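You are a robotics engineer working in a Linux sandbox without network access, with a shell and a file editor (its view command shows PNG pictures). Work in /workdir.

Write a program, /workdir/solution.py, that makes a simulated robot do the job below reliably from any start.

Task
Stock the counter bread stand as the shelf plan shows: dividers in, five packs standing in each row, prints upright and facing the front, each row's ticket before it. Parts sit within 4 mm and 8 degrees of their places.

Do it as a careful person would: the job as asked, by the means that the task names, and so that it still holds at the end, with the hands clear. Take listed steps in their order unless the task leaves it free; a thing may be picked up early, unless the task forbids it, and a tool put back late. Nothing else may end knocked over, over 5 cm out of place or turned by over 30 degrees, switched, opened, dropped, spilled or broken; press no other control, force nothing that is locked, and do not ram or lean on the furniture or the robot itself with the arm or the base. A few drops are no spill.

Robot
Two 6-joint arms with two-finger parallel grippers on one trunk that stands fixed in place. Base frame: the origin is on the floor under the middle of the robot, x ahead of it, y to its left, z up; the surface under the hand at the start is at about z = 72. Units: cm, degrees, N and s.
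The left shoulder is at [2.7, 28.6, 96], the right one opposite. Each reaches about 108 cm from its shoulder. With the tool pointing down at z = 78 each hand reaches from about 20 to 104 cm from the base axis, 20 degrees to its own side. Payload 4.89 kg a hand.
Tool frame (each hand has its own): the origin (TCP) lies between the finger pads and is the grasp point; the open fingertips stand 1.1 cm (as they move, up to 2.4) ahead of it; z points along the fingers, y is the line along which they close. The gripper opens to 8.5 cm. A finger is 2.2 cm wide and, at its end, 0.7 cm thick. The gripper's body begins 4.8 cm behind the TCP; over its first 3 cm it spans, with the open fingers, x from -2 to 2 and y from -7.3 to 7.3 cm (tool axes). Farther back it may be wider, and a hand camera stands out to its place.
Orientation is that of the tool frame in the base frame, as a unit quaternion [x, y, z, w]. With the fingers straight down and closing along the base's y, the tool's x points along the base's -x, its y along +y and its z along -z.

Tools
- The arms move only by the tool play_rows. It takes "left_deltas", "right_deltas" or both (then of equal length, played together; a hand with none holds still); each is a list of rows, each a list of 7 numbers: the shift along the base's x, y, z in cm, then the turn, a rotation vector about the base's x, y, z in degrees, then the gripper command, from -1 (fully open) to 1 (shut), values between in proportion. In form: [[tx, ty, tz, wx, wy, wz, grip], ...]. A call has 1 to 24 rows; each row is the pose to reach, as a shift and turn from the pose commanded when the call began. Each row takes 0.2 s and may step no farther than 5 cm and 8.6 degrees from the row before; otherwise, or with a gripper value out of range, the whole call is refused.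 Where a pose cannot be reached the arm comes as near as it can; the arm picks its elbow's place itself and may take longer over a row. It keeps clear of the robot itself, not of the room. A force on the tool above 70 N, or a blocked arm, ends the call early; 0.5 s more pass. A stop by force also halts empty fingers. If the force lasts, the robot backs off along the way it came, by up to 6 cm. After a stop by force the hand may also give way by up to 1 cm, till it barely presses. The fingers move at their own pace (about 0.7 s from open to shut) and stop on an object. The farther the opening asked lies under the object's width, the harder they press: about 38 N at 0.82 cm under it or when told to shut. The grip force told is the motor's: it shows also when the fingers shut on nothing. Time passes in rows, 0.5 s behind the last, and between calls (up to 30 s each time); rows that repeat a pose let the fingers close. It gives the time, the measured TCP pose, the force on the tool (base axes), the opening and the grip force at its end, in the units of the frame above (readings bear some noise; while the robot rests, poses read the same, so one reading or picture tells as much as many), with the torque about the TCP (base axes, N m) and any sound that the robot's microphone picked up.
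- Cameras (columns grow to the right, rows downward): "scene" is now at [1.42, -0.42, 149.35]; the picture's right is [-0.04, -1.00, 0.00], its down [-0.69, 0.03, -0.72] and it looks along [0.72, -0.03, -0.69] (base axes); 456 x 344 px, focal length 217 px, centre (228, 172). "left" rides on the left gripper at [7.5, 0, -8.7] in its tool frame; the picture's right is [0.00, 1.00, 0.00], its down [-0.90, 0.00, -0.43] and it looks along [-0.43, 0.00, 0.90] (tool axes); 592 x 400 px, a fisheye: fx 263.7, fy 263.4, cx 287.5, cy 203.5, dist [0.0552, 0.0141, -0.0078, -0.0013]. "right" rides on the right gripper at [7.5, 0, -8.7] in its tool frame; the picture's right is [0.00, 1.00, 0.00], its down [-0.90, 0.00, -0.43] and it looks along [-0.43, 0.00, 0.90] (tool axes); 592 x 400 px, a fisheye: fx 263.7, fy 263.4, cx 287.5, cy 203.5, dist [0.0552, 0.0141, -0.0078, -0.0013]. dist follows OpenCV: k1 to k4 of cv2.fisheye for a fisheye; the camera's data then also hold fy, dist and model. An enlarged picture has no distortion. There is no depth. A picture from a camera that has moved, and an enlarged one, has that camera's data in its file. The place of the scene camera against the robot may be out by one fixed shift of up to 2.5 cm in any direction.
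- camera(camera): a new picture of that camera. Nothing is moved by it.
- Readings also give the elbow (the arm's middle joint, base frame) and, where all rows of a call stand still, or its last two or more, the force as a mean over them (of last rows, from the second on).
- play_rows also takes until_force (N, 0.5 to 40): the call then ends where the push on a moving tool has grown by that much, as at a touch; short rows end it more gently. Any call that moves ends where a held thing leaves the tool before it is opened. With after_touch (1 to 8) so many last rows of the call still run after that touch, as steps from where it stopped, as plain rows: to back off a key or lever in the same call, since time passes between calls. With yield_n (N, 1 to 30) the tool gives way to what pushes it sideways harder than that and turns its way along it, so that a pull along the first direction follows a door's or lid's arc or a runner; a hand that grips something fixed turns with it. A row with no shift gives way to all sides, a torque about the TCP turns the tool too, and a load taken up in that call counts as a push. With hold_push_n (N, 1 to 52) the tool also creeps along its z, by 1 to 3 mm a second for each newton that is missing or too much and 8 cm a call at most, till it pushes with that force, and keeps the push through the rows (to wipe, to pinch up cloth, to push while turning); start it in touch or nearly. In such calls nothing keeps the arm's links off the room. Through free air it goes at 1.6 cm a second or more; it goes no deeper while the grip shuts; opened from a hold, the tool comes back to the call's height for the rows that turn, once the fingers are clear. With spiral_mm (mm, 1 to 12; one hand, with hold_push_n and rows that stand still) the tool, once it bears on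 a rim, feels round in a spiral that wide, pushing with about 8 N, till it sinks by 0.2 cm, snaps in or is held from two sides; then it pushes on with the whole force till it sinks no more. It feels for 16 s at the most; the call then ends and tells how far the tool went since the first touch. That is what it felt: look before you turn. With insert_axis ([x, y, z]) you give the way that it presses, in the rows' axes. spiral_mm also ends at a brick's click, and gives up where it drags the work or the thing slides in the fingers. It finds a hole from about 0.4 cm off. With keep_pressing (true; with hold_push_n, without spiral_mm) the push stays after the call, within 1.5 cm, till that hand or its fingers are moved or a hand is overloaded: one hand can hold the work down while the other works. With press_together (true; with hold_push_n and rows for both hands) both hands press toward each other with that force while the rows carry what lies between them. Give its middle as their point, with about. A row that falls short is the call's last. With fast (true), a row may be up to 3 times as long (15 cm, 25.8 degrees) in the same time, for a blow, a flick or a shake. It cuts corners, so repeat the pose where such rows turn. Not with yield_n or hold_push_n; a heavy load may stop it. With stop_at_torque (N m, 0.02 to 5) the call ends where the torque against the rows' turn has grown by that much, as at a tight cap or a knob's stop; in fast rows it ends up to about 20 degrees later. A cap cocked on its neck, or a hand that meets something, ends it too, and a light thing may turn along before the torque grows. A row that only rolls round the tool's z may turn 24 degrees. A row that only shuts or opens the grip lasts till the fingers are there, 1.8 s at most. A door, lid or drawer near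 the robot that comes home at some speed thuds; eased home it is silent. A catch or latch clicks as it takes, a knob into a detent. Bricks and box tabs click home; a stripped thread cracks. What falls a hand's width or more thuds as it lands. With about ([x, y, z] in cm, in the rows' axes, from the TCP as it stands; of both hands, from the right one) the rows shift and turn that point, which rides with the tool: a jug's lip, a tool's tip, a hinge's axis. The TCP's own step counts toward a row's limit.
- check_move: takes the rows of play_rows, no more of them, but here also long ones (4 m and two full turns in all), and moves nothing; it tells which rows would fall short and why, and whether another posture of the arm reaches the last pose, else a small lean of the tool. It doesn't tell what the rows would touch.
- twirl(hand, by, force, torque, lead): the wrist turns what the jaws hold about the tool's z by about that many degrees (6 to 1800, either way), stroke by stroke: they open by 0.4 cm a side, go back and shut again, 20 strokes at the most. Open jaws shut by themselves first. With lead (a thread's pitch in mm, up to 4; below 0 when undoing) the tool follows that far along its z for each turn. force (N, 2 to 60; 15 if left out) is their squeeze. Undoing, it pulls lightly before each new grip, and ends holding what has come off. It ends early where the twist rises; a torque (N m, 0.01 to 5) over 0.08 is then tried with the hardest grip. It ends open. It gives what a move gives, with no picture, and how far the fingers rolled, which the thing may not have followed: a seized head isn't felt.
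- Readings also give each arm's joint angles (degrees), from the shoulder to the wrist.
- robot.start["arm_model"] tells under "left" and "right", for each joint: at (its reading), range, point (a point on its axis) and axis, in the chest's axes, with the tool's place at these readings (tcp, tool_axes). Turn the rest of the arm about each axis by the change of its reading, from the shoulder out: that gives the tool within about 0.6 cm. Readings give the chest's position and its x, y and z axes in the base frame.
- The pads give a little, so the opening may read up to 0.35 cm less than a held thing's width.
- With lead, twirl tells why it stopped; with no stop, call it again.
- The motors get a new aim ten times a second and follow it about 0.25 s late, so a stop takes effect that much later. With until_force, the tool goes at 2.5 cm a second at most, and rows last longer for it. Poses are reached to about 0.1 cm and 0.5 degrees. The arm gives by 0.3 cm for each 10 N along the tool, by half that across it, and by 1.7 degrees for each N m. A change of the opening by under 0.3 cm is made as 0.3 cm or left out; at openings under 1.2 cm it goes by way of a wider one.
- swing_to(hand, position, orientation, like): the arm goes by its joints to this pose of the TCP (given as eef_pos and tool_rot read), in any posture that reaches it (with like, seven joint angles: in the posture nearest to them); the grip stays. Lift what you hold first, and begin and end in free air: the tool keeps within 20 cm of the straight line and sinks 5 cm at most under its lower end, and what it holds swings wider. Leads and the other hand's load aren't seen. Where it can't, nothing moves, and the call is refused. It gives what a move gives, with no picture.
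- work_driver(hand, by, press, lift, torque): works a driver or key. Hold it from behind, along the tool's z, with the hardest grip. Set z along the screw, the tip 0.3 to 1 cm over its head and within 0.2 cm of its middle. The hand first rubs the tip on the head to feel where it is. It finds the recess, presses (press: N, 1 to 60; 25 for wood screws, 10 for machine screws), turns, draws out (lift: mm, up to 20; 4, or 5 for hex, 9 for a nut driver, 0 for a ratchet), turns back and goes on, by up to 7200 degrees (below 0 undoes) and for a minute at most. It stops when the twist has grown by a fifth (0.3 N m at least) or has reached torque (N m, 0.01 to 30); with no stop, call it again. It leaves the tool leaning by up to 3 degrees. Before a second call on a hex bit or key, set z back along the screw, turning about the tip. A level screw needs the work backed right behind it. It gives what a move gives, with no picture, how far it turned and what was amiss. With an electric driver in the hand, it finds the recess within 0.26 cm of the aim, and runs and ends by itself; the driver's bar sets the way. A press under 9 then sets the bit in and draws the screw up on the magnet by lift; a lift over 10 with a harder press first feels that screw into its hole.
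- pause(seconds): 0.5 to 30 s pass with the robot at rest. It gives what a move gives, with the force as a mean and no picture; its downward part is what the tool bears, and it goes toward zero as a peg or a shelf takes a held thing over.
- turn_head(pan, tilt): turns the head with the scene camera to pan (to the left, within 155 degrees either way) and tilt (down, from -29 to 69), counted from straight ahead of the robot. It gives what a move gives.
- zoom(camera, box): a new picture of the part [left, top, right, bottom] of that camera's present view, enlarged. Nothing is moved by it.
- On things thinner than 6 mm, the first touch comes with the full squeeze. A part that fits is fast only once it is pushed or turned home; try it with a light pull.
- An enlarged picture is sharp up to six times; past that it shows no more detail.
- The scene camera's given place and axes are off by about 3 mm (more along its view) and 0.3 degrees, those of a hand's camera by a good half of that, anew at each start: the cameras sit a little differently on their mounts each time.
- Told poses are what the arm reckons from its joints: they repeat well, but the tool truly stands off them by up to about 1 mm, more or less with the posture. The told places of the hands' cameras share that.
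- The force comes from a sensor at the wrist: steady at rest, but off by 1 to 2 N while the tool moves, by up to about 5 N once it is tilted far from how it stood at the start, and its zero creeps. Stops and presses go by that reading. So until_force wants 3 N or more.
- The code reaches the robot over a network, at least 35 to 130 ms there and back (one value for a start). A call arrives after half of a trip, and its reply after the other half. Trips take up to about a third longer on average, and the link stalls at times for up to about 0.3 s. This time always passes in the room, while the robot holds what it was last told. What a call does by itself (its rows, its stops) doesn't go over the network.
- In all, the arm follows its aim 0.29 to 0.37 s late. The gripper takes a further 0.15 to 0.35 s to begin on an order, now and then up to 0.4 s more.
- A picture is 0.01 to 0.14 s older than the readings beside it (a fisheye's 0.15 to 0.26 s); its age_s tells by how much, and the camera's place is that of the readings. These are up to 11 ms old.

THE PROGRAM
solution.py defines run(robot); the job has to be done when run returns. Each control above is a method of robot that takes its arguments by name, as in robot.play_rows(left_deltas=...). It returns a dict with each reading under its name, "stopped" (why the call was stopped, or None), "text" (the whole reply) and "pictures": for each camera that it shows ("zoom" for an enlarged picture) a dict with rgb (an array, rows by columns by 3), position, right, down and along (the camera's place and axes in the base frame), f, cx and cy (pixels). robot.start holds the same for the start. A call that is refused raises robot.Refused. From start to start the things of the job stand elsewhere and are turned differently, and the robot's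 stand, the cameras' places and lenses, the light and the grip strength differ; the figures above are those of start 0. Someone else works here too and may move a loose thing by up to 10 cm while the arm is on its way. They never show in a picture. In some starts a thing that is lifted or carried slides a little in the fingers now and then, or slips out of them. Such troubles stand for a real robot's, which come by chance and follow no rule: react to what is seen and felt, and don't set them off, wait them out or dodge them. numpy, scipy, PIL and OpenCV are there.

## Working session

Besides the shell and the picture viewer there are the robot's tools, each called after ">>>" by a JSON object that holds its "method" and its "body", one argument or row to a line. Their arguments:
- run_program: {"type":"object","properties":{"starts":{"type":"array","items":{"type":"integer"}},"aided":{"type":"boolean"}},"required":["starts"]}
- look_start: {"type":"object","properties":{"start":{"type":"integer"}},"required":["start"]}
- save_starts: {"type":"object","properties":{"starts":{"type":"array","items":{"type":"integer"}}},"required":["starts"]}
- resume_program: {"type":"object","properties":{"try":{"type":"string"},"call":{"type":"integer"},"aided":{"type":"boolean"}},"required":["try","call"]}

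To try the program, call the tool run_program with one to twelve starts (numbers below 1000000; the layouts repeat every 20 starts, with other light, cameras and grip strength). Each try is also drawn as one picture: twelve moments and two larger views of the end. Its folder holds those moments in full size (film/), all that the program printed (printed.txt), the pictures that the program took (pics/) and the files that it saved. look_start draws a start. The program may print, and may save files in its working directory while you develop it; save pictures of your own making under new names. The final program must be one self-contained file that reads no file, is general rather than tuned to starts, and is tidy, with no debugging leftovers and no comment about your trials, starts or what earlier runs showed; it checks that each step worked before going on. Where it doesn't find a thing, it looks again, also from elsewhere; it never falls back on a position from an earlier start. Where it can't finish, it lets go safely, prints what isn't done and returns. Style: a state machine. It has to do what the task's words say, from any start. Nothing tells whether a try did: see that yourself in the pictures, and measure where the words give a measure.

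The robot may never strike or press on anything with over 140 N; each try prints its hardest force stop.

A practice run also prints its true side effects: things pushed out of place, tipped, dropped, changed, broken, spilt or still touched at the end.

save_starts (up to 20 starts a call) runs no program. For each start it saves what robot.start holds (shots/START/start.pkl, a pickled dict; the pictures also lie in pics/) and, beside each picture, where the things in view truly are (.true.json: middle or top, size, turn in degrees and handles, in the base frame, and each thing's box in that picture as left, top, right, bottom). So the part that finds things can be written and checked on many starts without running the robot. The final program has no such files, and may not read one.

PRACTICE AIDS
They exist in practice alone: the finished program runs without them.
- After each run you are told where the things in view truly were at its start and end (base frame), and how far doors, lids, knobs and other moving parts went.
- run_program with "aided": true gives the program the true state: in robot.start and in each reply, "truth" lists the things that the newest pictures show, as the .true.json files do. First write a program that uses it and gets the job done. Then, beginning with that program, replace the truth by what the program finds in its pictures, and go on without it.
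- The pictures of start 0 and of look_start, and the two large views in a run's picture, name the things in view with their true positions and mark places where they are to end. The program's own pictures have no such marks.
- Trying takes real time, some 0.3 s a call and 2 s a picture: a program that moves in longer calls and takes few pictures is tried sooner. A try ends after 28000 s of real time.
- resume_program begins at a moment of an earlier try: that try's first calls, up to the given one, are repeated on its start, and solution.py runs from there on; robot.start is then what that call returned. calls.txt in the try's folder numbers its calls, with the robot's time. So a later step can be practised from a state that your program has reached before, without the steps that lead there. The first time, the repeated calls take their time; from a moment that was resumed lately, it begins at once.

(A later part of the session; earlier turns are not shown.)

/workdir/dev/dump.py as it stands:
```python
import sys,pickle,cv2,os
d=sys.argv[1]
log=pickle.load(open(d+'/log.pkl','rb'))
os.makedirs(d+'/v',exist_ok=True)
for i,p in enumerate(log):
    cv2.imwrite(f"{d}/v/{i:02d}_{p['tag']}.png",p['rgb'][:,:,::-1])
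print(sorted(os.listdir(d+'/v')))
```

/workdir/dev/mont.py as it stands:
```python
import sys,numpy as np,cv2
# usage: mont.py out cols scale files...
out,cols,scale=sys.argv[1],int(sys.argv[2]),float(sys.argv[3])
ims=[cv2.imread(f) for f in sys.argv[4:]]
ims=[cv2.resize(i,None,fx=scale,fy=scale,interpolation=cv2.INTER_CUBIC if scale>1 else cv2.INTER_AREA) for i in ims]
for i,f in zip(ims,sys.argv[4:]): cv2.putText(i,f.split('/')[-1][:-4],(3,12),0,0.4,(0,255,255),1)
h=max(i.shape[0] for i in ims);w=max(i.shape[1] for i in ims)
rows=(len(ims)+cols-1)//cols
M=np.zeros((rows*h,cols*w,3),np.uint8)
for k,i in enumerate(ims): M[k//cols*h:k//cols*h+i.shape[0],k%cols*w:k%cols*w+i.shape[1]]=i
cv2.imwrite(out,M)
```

>>> {"method": "run_program", "body": {
  "starts": [1,3,4,8,10,11],
  "aided": true
}}

```text
start 1: the program ran to its end; ended at 54 s after 34 calls; force stops 0; side effects: none; picture: runs/009_start1/film.png
truly, at the start (base frame, cm): counter bread stand middle [83.8, -2.8, 76.0], turned -90.0 degrees; row divider middle [74.5, -49.7, 75.3], turned -102.0 degrees; row divider middle [73.7, -53.2, 75.3], turned -102.0 degrees; fresh soft roll pack middle [62.1, -34.8, 75.7], turned -94.0 degrees; fresh soft roll pack middle [67.3, -35.1, 75.7], turned -94.0 degrees; fresh soft roll pack middle [72.5, -35.4, 75.7], turned -94.0 degrees; fresh soft roll pack middle [77.7, -35.7, 75.7], turned -94.0 degrees; fresh soft roll pack middle [82.8, -36.0, 75.7], turned -94.0 degrees; soft roll ticket middle [96.5, -42.3, 75.0], turned -108.0 degrees; fresh milk roll pack middle [65.0, 38.3, 75.7], turned -76.0 degrees; fresh milk roll pack middle [70.0, 39.6, 75.7], turned -76.0 degrees; fresh milk roll pack middle [75.0, 40.8, 75.7], turned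 -76.0 degrees; fresh milk roll pack middle [80.1, 42.1, 75.7], turned -76.0 degrees; fresh milk roll pack middle [85.0, 43.4, 75.7], turned -77.0 degrees; milk roll ticket middle [101.2, -27.8, 75.0], turned -108.0 degrees; fresh bean roll pack middle [68.0, 26.2, 75.7], turned -76.0 degrees
truly, at the end (base frame, cm): counter bread stand middle [83.8, -2.8, 76.0], turned -90.0 degrees; row divider middle [74.5, -49.7, 75.3], turned -102.0 degrees; row divider middle [73.7, -53.2, 75.3], turned -102.0 degrees; fresh soft roll pack middle [62.1, -34.8, 75.7], turned -94.0 degrees; fresh soft roll pack middle [67.3, -35.1, 75.7], turned -94.0 degrees; fresh soft roll pack middle [72.5, -35.4, 75.7], turned -94.0 degrees; fresh soft roll pack middle [77.7, -35.7, 75.7], turned -94.0 degrees; fresh soft roll pack middle [82.8, -36.0, 75.7], turned -94.0 degrees; soft roll ticket middle [96.5, -42.3, 75.0], turned -108.0 degrees; fresh milk roll pack middle [65.0, 38.3, 75.7], turned -76.0 degrees; fresh milk roll pack middle [70.0, 39.6, 75.7], turned -76.0 degrees; fresh milk roll pack middle [75.0, 40.8, 75.7], turned -76.0 degrees; fresh milk roll pack middle [80.1, 42.1, 75.7], turned -76.0 degrees; fresh milk roll pack middle [85.0, 43.4, 75.7], turned -77.0 degrees; milk roll ticket middle [101.2, -27.8, 75.0], turned -108.0 degrees; fresh bean roll pack middle [68.0, 26.2, 75.7], turned -76.0 degrees

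start 3: the program ran to its end; ended at 53 s after 34 calls; force stops 0; side effects: none; picture: runs/009_start3/film.png
truly, at the start (base frame, cm): counter bread stand middle [82.2, 1.1, 76.0], turned 170.0 degrees; row divider middle [79.6, -39.9, 75.3], turned -81.0 degrees; row divider middle [80.1, -43.4, 75.3], turned -81.0 degrees; fresh soft roll pack middle [67.1, -25.4, 75.7], turned -87.0 degrees; fresh soft roll pack middle [72.3, -25.1, 75.7], turned -87.0 degrees; fresh soft roll pack middle [77.4, -24.8, 75.7], turned -87.0 degrees; fresh soft roll pack middle [82.6, -24.4, 75.7], turned -87.0 degrees; fresh soft roll pack middle [87.7, -24.1, 75.7], turned -87.0 degrees; soft roll ticket middle [98.0, -35.5, 75.0], turned -123.0 degrees; fresh milk roll pack middle [73.0, 43.0, 75.7], turned -91.0 degrees; fresh milk roll pack middle [78.2, 42.9, 75.7], turned -92.0 degrees; fresh milk roll pack middle [83.4, 42.8, 75.7], turned -91.0 degrees; fresh milk roll pack middle [88.6, 42.7, 75.7], turned -91.0 degrees; fresh milk roll pack middle [93.7, 42.6, 75.7], turned -92.0 degrees; milk roll ticket middle [106.3, -22.7, 75.0], turned -123.0 degrees; fresh bean roll pack middle [72.7, 30.5, 75.7], turned -91.0 degrees
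truly, at the end (base frame, cm): counter bread stand middle [82.2, 1.1, 76.0], turned 170.0 degrees; row divider middle [79.6, -39.9, 75.3], turned -81.0 degrees; row divider middle [80.1, -43.4, 75.3], turned -81.0 degrees; fresh soft roll pack middle [67.1, -25.4, 75.7], turned -87.0 degrees; fresh soft roll pack middle [72.3, -25.1, 75.7], turned -87.0 degrees; fresh soft roll pack middle [77.4, -24.8, 75.7], turned -87.0 degrees; fresh soft roll pack middle [82.6, -24.4, 75.7], turned -87.0 degrees; fresh soft roll pack middle [87.7, -24.1, 75.7], turned -87.0 degrees; soft roll ticket middle [98.0, -35.5, 75.0], turned -123.0 degrees; fresh milk roll pack middle [73.0, 43.0, 75.7], turned -91.0 degrees; fresh milk roll pack middle [78.2, 42.9, 75.7], turned -92.0 degrees; fresh milk roll pack middle [83.4, 42.8, 75.7], turned -91.0 degrees; fresh milk roll pack middle [88.6, 42.7, 75.7], turned -91.0 degrees; fresh milk roll pack middle [93.7, 42.6, 75.7], turned -92.0 degrees; milk roll ticket middle [106.3, -22.7, 75.0], turned -123.0 degrees; fresh bean roll pack middle [72.7, 30.5, 75.7], turned -91.0 degrees

start 4: the program ran to its end; ended at 50 s after 34 calls; force stops 0; side effects: none; picture: runs/009_start4/film.png
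truly, at the start (base frame, cm): counter bread stand middle [78.3, -0.5, 76.0], turned -171.0 degrees; row divider middle [71.1, -39.1, 75.3], turned -118.0 degrees; row divider middle [69.4, -42.3, 75.3], turned -118.0 degrees; fresh soft roll pack middle [60.6, -24.9, 75.7], turned -90.0 degrees; fresh soft roll pack middle [65.8, -24.8, 75.7], turned -90.0 degrees; fresh soft roll pack middle [71.0, -24.7, 75.7], turned -90.0 degrees; fresh soft roll pack middle [76.2, -24.7, 75.7], turned -90.0 degrees; fresh soft roll pack middle [81.3, -24.6, 75.7], turned -90.0 degrees; soft roll ticket middle [95.4, -38.7, 75.0], turned -86.0 degrees; fresh milk roll pack middle [71.6, 41.9, 75.7], turned -82.0 degrees; fresh milk roll pack middle [76.8, 42.7, 75.7], turned -82.0 degrees; fresh milk roll pack middle [81.9, 43.4, 75.7], turned -82.0 degrees; fresh milk roll pack middle [87.0, 44.2, 75.7], turned -82.0 degrees; fresh milk roll pack middle [92.1, 44.9, 75.7], turned -83.0 degrees; milk roll ticket middle [94.3, -23.6, 75.0], turned -86.0 degrees; fresh bean roll pack middle [73.4, 29.5, 75.7], turned -82.0 degrees
truly, at the end (base frame, cm): counter bread stand middle [78.3, -0.5, 76.0], turned -171.0 degrees; row divider middle [71.1, -39.1, 75.3], turned -118.0 degrees; row divider middle [69.4, -42.3, 75.3], turned -118.0 degrees; fresh soft roll pack middle [60.6, -24.9, 75.7], turned -90.0 degrees; fresh soft roll pack middle [65.8, -24.8, 75.7], turned -90.0 degrees; fresh soft roll pack middle [71.0, -24.7, 75.7], turned -90.0 degrees; fresh soft roll pack middle [76.2, -24.7, 75.7], turned -90.0 degrees; fresh soft roll pack middle [81.3, -24.6, 75.7], turned -90.0 degrees; soft roll ticket middle [95.4, -38.7, 75.0], turned -86.0 degrees; fresh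 milk roll pack middle [71.6, 41.9, 75.7], turned -82.0 degrees; fresh milk roll pack middle [76.8, 42.7, 75.7], turned -82.0 degrees; fresh milk roll pack middle [81.9, 43.4, 75.7], turned -82.0 degrees; fresh milk roll pack middle [87.0, 44.2, 75.7], turned -82.0 degrees; fresh milk roll pack middle [92.1, 44.9, 75.7], turned -83.0 degrees; milk roll ticket middle [94.3, -23.6, 75.0], turned -86.0 degrees; fresh bean roll pack middle [73.4, 29.5, 75.7], turned -82.0 degrees

start 8: the program ran to its end; ended at 50 s after 34 calls; force stops 0; side effects: none; picture: runs/009_start8/film.png
truly, at the start (base frame, cm): counter bread stand middle [71.2, 1.5, 76.0], turned -87.0 degrees; row divider middle [72.1, -42.3, 75.3], turned -95.0 degrees; row divider middle [71.8, -45.8, 75.3], turned -95.0 degrees; fresh soft roll pack middle [59.4, -28.4, 75.7], turned -98.0 degrees; fresh soft roll pack middle [64.5, -29.0, 75.7], turned -97.0 degrees; fresh soft roll pack middle [69.7, -29.7, 75.7], turned -97.0 degrees; fresh soft roll pack middle [74.8, -30.3, 75.7], turned -98.0 degrees; fresh soft roll pack middle [79.9, -30.9, 75.7], turned -98.0 degrees; soft roll ticket middle [90.6, -35.7, 75.0], turned -89.0 degrees; fresh milk roll pack middle [62.7, 42.6, 75.7], turned -72.0 degrees; fresh milk roll pack middle [67.6, 44.2, 75.7], turned -72.0 degrees; fresh milk roll pack middle [72.5, 45.8, 75.7], turned -72.0 degrees; fresh milk roll pack middle [77.5, 47.5, 75.7], turned -72.0 degrees; fresh milk roll pack middle [82.3, 49.1, 75.7], turned -72.0 degrees; milk roll ticket middle [90.2, -20.5, 75.0], turned -89.0 degrees; fresh bean roll pack middle [66.6, 30.7, 75.7], turned -72.0 degrees
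truly, at the end (base frame, cm): counter bread stand middle [71.2, 1.5, 76.0], turned -87.0 degrees; row divider middle [72.1, -42.3, 75.3], turned -95.0 degrees; row divider middle [71.8, -45.8, 75.3], turned -95.0 degrees; fresh soft roll pack middle [59.4, -28.4, 75.7], turned -98.0 degrees; fresh soft roll pack middle [64.5, -29.0, 75.7], turned -97.0 degrees; fresh soft roll pack middle [69.7, -29.7, 75.7], turned -97.0 degrees; fresh soft roll pack middle [74.8, -30.3, 75.7], turned -98.0 degrees; fresh soft roll pack middle [79.9, -30.9, 75.7], turned -98.0 degrees; soft roll ticket middle [90.6, -35.7, 75.0], turned -89.0 degrees; fresh milk roll pack middle [62.7, 42.6, 75.7], turned -72.0 degrees; fresh milk roll pack middle [67.6, 44.2, 75.7], turned -72.0 degrees; fresh milk roll pack middle [72.5, 45.8, 75.7], turned -72.0 degrees; fresh milk roll pack middle [77.5, 47.5, 75.7], turned -72.0 degrees; fresh milk roll pack middle [82.3, 49.1, 75.7], turned -72.0 degrees; milk roll ticket middle [90.2, -20.5, 75.0], turned -89.0 degrees; fresh bean roll pack middle [66.6, 30.7, 75.7], turned -72.0 degrees

start 10: the program ran to its end; ended at 52 s after 34 calls; force stops 0; side effects: none; picture: runs/009_start10/film.png
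truly, at the start (base frame, cm): counter bread stand middle [70.6, -14.0, 76.0], turned -96.0 degrees; row divider middle [66.6, -53.9, 75.3], turned -89.0 degrees; row divider middle [66.7, -57.5, 75.3], turned -89.0 degrees; fresh soft roll pack middle [53.5, -43.8, 75.7], turned -90.0 degrees; fresh soft roll pack middle [58.7, -43.8, 75.7], turned -90.0 degrees; fresh soft roll pack middle [63.9, -43.8, 75.7], turned -90.0 degrees; fresh soft roll pack middle [69.1, -43.8, 75.7], turned -90.0 degrees; fresh soft roll pack middle [74.2, -43.8, 75.7], turned -91.0 degrees; soft roll ticket middle [81.4, -58.9, 75.0], turned -93.0 degrees; fresh milk roll pack middle [60.1, 27.3, 75.7], turned -72.0 degrees; fresh milk roll pack middle [65.1, 28.9, 75.7], turned -72.0 degrees; fresh milk roll pack middle [70.0, 30.5, 75.7], turned -72.0 degrees; fresh milk roll pack middle [75.0, 32.1, 75.7], turned -72.0 degrees; fresh milk roll pack middle [79.8, 33.7, 75.7], turned -73.0 degrees; milk roll ticket middle [82.1, -43.7, 75.0], turned -93.0 degrees; fresh bean roll pack middle [64.0, 15.4, 75.7], turned -72.0 degrees
truly, at the end (base frame, cm): counter bread stand middle [70.6, -14.0, 76.0], turned -96.0 degrees; row divider middle [66.6, -53.9, 75.3], turned -89.0 degrees; row divider middle [66.7, -57.5, 75.3], turned -89.0 degrees; fresh soft roll pack middle [53.5, -43.8, 75.7], turned -90.0 degrees; fresh soft roll pack middle [58.7, -43.8, 75.7], turned -90.0 degrees; fresh soft roll pack middle [63.9, -43.8, 75.7], turned -90.0 degrees; fresh soft roll pack middle [69.1, -43.8, 75.7], turned -90.0 degrees; fresh soft roll pack middle [74.2, -43.8, 75.7], turned -91.0 degrees; soft roll ticket middle [81.4, -58.9, 75.0], turned -93.0 degrees; fresh milk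 roll pack middle [60.1, 27.3, 75.7], turned -72.0 degrees; fresh milk roll pack middle [65.1, 28.9, 75.7], turned -72.0 degrees; fresh milk roll pack middle [70.0, 30.5, 75.7], turned -72.0 degrees; fresh milk roll pack middle [75.0, 32.1, 75.7], turned -72.0 degrees; fresh milk roll pack middle [79.8, 33.7, 75.7], turned -73.0 degrees; milk roll ticket middle [82.1, -43.7, 75.0], turned -93.0 degrees; fresh bean roll pack middle [64.0, 15.4, 75.7], turned -72.0 degrees

start 11: the program ran to its end; ended at 51 s after 34 calls; force stops 0; side effects: none; picture: runs/009_start11/film.png
truly, at the start (base frame, cm): counter bread stand middle [70.8, -4.8, 76.0], turned -91.0 degrees; row divider middle [63.6, -45.7, 75.3], turned -85.0 degrees; row divider middle [63.9, -49.3, 75.3], turned -85.0 degrees; fresh soft roll pack middle [58.1, -34.0, 75.7], turned -90.0 degrees; fresh soft roll pack middle [63.3, -34.0, 75.7], turned -90.0 degrees; fresh soft roll pack middle [68.5, -34.0, 75.7], turned -90.0 degrees; fresh soft roll pack middle [73.7, -34.0, 75.7], turned -90.0 degrees; fresh soft roll pack middle [78.8, -33.9, 75.7], turned -91.0 degrees; soft roll ticket middle [89.3, -40.8, 75.0], turned -93.0 degrees; fresh milk roll pack middle [59.9, 38.4, 75.7], turned -73.0 degrees; fresh milk roll pack middle [64.9, 39.9, 75.7], turned -74.0 degrees; fresh milk roll pack middle [69.8, 41.4, 75.7], turned -73.0 degrees; fresh milk roll pack middle [74.8, 42.9, 75.7], turned -73.0 degrees; fresh milk roll pack middle [79.7, 44.4, 75.7], turned -74.0 degrees; milk roll ticket middle [90.1, -25.6, 75.0], turned -93.0 degrees; fresh bean roll pack middle [63.5, 26.4, 75.7], turned -73.0 degrees
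truly, at the end (base frame, cm): counter bread stand middle [70.8, -4.8, 76.0], turned -91.0 degrees; row divider middle [63.6, -45.7, 75.3], turned -85.0 degrees; row divider middle [63.9, -49.3, 75.3], turned -85.0 degrees; fresh soft roll pack middle [58.1, -34.0, 75.7], turned -90.0 degrees; fresh soft roll pack middle [63.3, -34.0, 75.7], turned -90.0 degrees; fresh soft roll pack middle [68.5, -34.0, 75.7], turned -90.0 degrees; fresh soft roll pack middle [73.7, -34.0, 75.7], turned -90.0 degrees; fresh soft roll pack middle [78.8, -33.9, 75.7], turned -91.0 degrees; soft roll ticket middle [89.3, -40.8, 75.0], turned -93.0 degrees; fresh milk roll pack middle [59.9, 38.4, 75.7], turned -73.0 degrees; fresh milk roll pack middle [64.9, 39.9, 75.7], turned -74.0 degrees; fresh milk roll pack middle [69.8, 41.4, 75.7], turned -73.0 degrees; fresh milk roll pack middle [74.8, 42.9, 75.7], turned -73.0 degrees; fresh milk roll pack middle [79.7, 44.4, 75.7], turned -74.0 degrees; milk roll ticket middle [90.1, -25.6, 75.0], turned -93.0 degrees; fresh bean roll pack middle [63.5, 26.4, 75.7], turned -73.0 degrees
```

```bash
cd /workdir
for s in 1 3 4 8 10 11; do python3 dev/dump.py runs/009_start$s >/dev/null; done; ls runs/009_start1/v; python3 dev/mont.py dev/m.png 4 0.75 runs/009_start3/v/{01,03}* runs/009_start4/v/{03,05}*  runs/009_start3/v/{06,07,14,17}* runs/009_start{4,8,10,11}/v/16*
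```

```text
00_scene.png
01_s0.png
02_s1.png
03_s2.png
04_s3.png
05_s4.png
06_cal.png
07_cal.png
08_cal.png
09_milk0.png
10_bean0.png
11_milk3.png
12_cal.png
13_cal.png
14_cal.png
15_soft1.png
16_div.png
17_tick.png
```

View /workdir/dev/m.png

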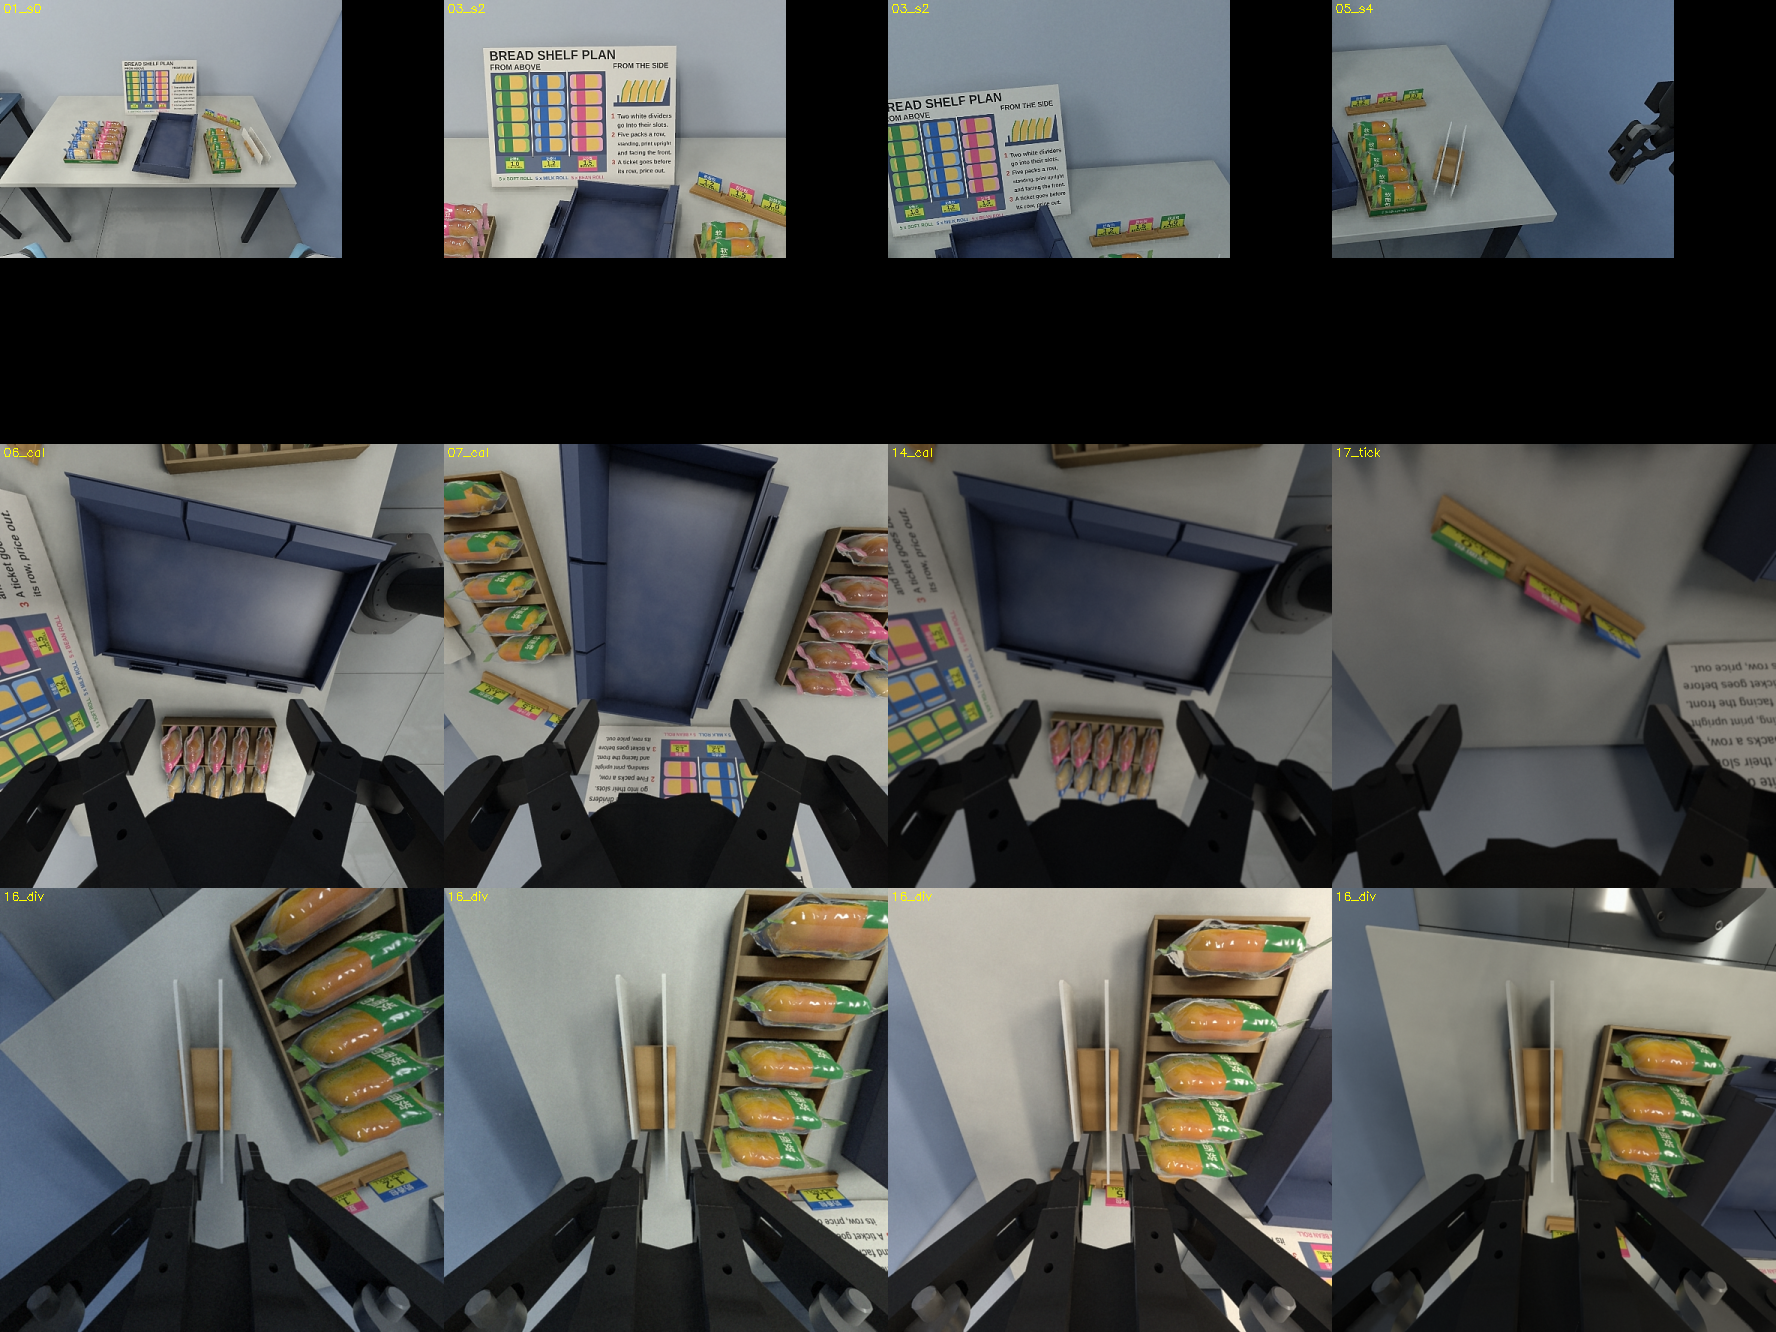

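```bash
cd /workdir/dev && cat src/a_base.py src/d_hand.py && cat mk.sh mont.py dump.py
```

```text
"""Stocks the counter bread stand: dividers, then packs, then tickets.

Lengths are in cm and angles in degrees; a pose is a 4 x 4 matrix in the base frame.
The axes of the stand and of every part: x to its back, y to its left, z to its top.
"""
import itertools

import cv2
import numpy as np
from scipy import ndimage
from scipy.spatial.transform import Rotation

TABLE_Z = 72.0
UP = np.array([0.0, 0.0, 1.0])


# ---------------------------------------------------------------- poses

def shift(x=0.0, y=0.0, z=0.0):
    pose = np.eye(4)
    pose[:3, 3] = x, y, z
    return pose


def twist(vector):
    """The pose made of a shift (first three numbers) and a rotation vector (last three)."""
    pose = shift(*vector[:3])
    pose[:3, :3] = cv2.Rodrigues(np.radians(np.asarray(vector[3:], float)))[0]
    return pose


def untwist(pose):
    return np.concatenate([pose[:3, 3], Rotation.from_matrix(pose[:3, :3]).as_rotvec(degrees=True)])


def turn(x=0.0, y=0.0, z=0.0):
    return twist([0, 0, 0, x, y, z])


def frame(x_axis, z_axis, origin=(0, 0, 0)):
    """The pose with this z axis, and with its x axis as near to the given one as can be."""
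    z_axis = unit(z_axis)
    y_axis = unit(np.cross(z_axis, x_axis))
    pose = shift(*origin)
    pose[:3, :3] = np.column_stack([np.cross(y_axis, z_axis), y_axis, z_axis])
    return pose


def unit(vector):
    vector = np.asarray(vector, float)
    return vector / np.maximum(np.linalg.norm(vector, axis=-1, keepdims=True), 1e-9)


def inverse(pose):
    return np.linalg.inv(pose)


def apply(pose, points):
    return np.asarray(points, float) @ pose[:3, :3].T + pose[:3, 3]


def heading(pose):
    """The turn about the vertical, taken from the pose's y axis."""
    return np.degrees(np.arctan2(-pose[0, 1], pose[1, 1]))


def levelled(pose):
    return shift(*pose[:3, 3]) @ turn(z=heading(pose))


def apart(first, second):
    """Distance and angle between two poses."""
    between = untwist(inverse(first) @ second)
    return np.linalg.norm(between[:3]), np.linalg.norm(between[3:])


# ---------------------------------------------------------------- arms and hands

FULL_OPENING = 8.5
FINGERS_DOWN = frame([-1, 0, 0], [0, 0, -1])
CAMERA_ON_TOOL = frame([0, 1, 0], [-0.43, 0, 0.903], [7.5, 0, -8.7])
TRAVEL_Z = TABLE_Z + 18.0


def tip_reach(opening):
    """How far the fingertips stand ahead of the TCP."""
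    return float(np.interp(opening, [0, 2, 3.5, 5, 6.5, 8.5], [2.38, 2.36, 2.25, 2.03, 1.72, 1.1]))


class Arm:
    """Closed-form kinematics of one arm in its elbow-up posture; the left mirrors the right."""

    def __init__(self, model, chest):
        points, axes = np.array(model["point"]), np.array(model["axis"])
        self.mirror = np.array([1.0, np.sign(axes[0][2]), 1.0])
        self.base = points[0] + chest
        self.upper = np.linalg.norm(np.cross(points[3] - points[1], axes[1]))
        self.fore = np.linalg.norm(np.cross(points[4] - points[3], axes[1]))
        self.offset = abs((points[5] - points[0]) @ axes[1])
        self.wrist = abs((points[6] - points[5]) @ axes[5])
        self.tool = abs((model["tcp"] - points[5]) @ axes[6])

    def solve(self, tool):
        """Angles that fix the tool's orientation (pan, pitch, swing, roll), and the reach to spare."""
        x_axis, z_axis = tool[:3, 0] * self.mirror, tool[:3, 2] * self.mirror
        wrist = (tool[:3, 3] - self.base) * self.mirror - self.tool * z_axis
        radius = np.sqrt(max(wrist[0] ** 2 + wrist[1] ** 2 - self.offset ** 2, 1.0))
        pan = np.arctan2(wrist[1], wrist[0]) - np.arctan2(self.offset, radius)
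        back = turn(z=-np.degrees(pan))[:3, :3]
        x_axis, z_axis = back @ x_axis, back @ z_axis
        pitch = np.arctan2(-z_axis[0], -z_axis[2])
        link = np.array([np.cos(pitch), 0, -np.sin(pitch)])
        roll = np.arctan2(z_axis @ np.cross(x_axis, link), -link @ x_axis)
        stretch = np.hypot(radius - self.wrist * link[0], wrist[2] - self.wrist * link[2])
        angles = np.degrees([pan, pitch, np.arccos(np.clip(z_axis[1], -1, 1)), roll])
        return angles, min(self.upper + self.fore - stretch, stretch - 22.0)

    def reaches(self, tool, spare=0.5):
        (pan, _, swing, roll), left_over = self.solve(tool)
        return left_over >= spare and abs(roll) < 170 and 20 < swing < 160 and abs(pan) < 75

    def orientation(self, angles):
        pan, pitch, swing, roll = angles
        axes = (turn(z=pan) @ turn(y=pitch) @ turn(x=-swing) @ turn(y=roll))[:3, :3]
        return frame(-axes[:, 0] * self.mirror, axes[:, 1] * self.mirror)


class Link:
    """The robot, with its newest readings kept at hand."""

    def __init__(self, robot):
        self.robot = robot
        self.readings = dict(robot.start)

    def call(self, control, **arguments):
        reply = getattr(self.robot, control)(**arguments)
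        self.readings.update(reply)
        return reply


class Hand:
    """One arm with its gripper. Moves return why they were stopped, or None."""

    def __init__(self, link, side):
        self.link, self.side = link, side
        self.arm = Arm(link.readings["arm_model"][side], np.array(link.readings["chest position"]))
        self.asked = self.opening
        self.rest = shift(38, 1.24 * self.arm.base[1], TABLE_Z + 32) @ FINGERS_DOWN

    def reading(self, name):
        return self.link.readings[f"{self.side}_{name}"]

    @property
    def pose(self):
        pose = shift(*self.reading("eef_pos"))
        pose[:3, :3] = Rotation.from_quat(self.reading("tool_rot")).as_matrix()
        return pose

    @property
    def opening(self):
        return self.reading("opening")

    @property
    def squeeze(self):
        return self.reading("grasp_force")

    @property
    def force(self):
        return np.array(self.reading("wrist_force"))

    def play(self, poses, opening=None, **options):
        """Plays one row for each pose, in as few calls as it takes."""
        if opening is not None:
            self.asked = opening
        grip = float(np.clip(1 - 2 * self.asked / FULL_OPENING, -1, 1))
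        origin = self.pose
        for first in range(0, len(poses), 24):
            batch = poses[first:first + 24]
            rows = [[*(pose[:3, 3] - origin[:3, 3]).tolist(), *untwist(pose @ inverse(origin))[3:].tolist(), grip]
                    for pose in batch]
            stopped = self.link.call("play_rows", **{f"{self.side}_deltas": rows}, **options)["stopped"]
            if stopped:
                return stopped
            origin = batch[-1]
        return None

    def line(self, start, end, step):
        """Poses on a straight line, with the wrist turning the way that its joints allow."""
        first, last = self.arm.solve(start)[0], self.arm.solve(end)[0]
        distance, angle = apart(start, end)
        count = int(max(1, np.ceil(distance / step), np.ceil(angle / 8)))
        while True:
            poses = [shift(*(start[:3, 3] + share * (end[:3, 3] - start[:3, 3])))
                     @ self.arm.orientation(first + share * (last - first))
                     for share in np.linspace(0, 1, count + 1)]
            if all(apart(a, b)[1] < 8.3 for a, b in zip(poses, poses[1:])):
                return poses[1:]
            count += 1 + count // 8

    def follow(self, legs, opening=None, **options):
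        """Goes through the legs, each a goal pose and the length of a row on the way there."""
        poses, start = [], self.pose
        for end, step in legs:
            poses += self.line(start, end, step)
            start = end
        return self.play(poses, opening, **options)

    def go(self, goal, step=3.0, opening=None, **options):
        return self.follow([(goal, step)], opening, **options)

    def travel(self, goal, opening=None):
        """Goes up, across and down, so that the hand passes over all that stands on the counter."""
        legs = [(shift(z=TRAVEL_Z - pose[2, 3]) @ pose, step)
                for pose, step in ((self.pose, 2.5), (goal, 4.5)) if pose[2, 3] < TRAVEL_Z - 0.5]
        stopped = self.follow(legs + [(goal, 2.5 if goal[2, 3] < TRAVEL_Z - 0.5 else 4.5)], opening)
        distance, angle = apart(self.pose, goal)
        if not stopped and (distance > 0.5 or angle > 1.5):
            stopped = self.go(goal)
        return stopped

    def grip(self, opening):
        return self.play([self.pose], opening)

    def park(self):
        if apart(self.pose, self.rest)[0] > 2:
            return self.travel(self.rest)
        return None

    def viewpoint(self, target, distance, yaw):
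        """A pose within reach from which the camera sees the target as steeply as it can, or None."""
        outward = unit((target - self.arm.base) * [1, 1, 0])
        for slant in range(0, 61, 5):
            tool = twist([0, 0, 0, *(slant * np.cross(outward, UP))]) @ turn(z=yaw) @ FINGERS_DOWN
            sight = apply(tool @ CAMERA_ON_TOOL @ turn(x=15), [0, 0, distance])
            tool = shift(*(target - sight)) @ tool
            if self.arm.reaches(tool, 1.0) and tool[2, 3] > TABLE_Z + 14:
                return tool
        return None


#!/bin/bash
cd /workdir; cat "$@" > solution.py
import sys,numpy as np,cv2
# usage: mont.py out cols scale files...
out,cols,scale=sys.argv[1],int(sys.argv[2]),float(sys.argv[3])
ims=[cv2.imread(f) for f in sys.argv[4:]]
ims=[cv2.resize(i,None,fx=scale,fy=scale,interpolation=cv2.INTER_CUBIC if scale>1 else cv2.INTER_AREA) for i in ims]
for i,f in zip(ims,sys.argv[4:]): cv2.putText(i,f.split('/')[-1][:-4],(3,12),0,0.4,(0,255,255),1)
h=max(i.shape[0] for i in ims);w=max(i.shape[1] for i in ims)
rows=(len(ims)+cols-1)//cols
M=np.zeros((rows*h,cols*w,3),np.uint8)
for k,i in enumerate(ims): M[k//cols*h:k//cols*h+i.shape[0],k%cols*w:k%cols*w+i.shape[1]]=i
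cv2.imwrite(out,M)
import sys,pickle,cv2,os
d=sys.argv[1]
log=pickle.load(open(d+'/log.pkl','rb'))
os.makedirs(d+'/v',exist_ok=True)
for i,p in enumerate(log):
    cv2.imwrite(f"{d}/v/{i:02d}_{p['tag']}.png",p['rgb'][:,:,::-1])
print(sorted(os.listdir(d+'/v')))
```

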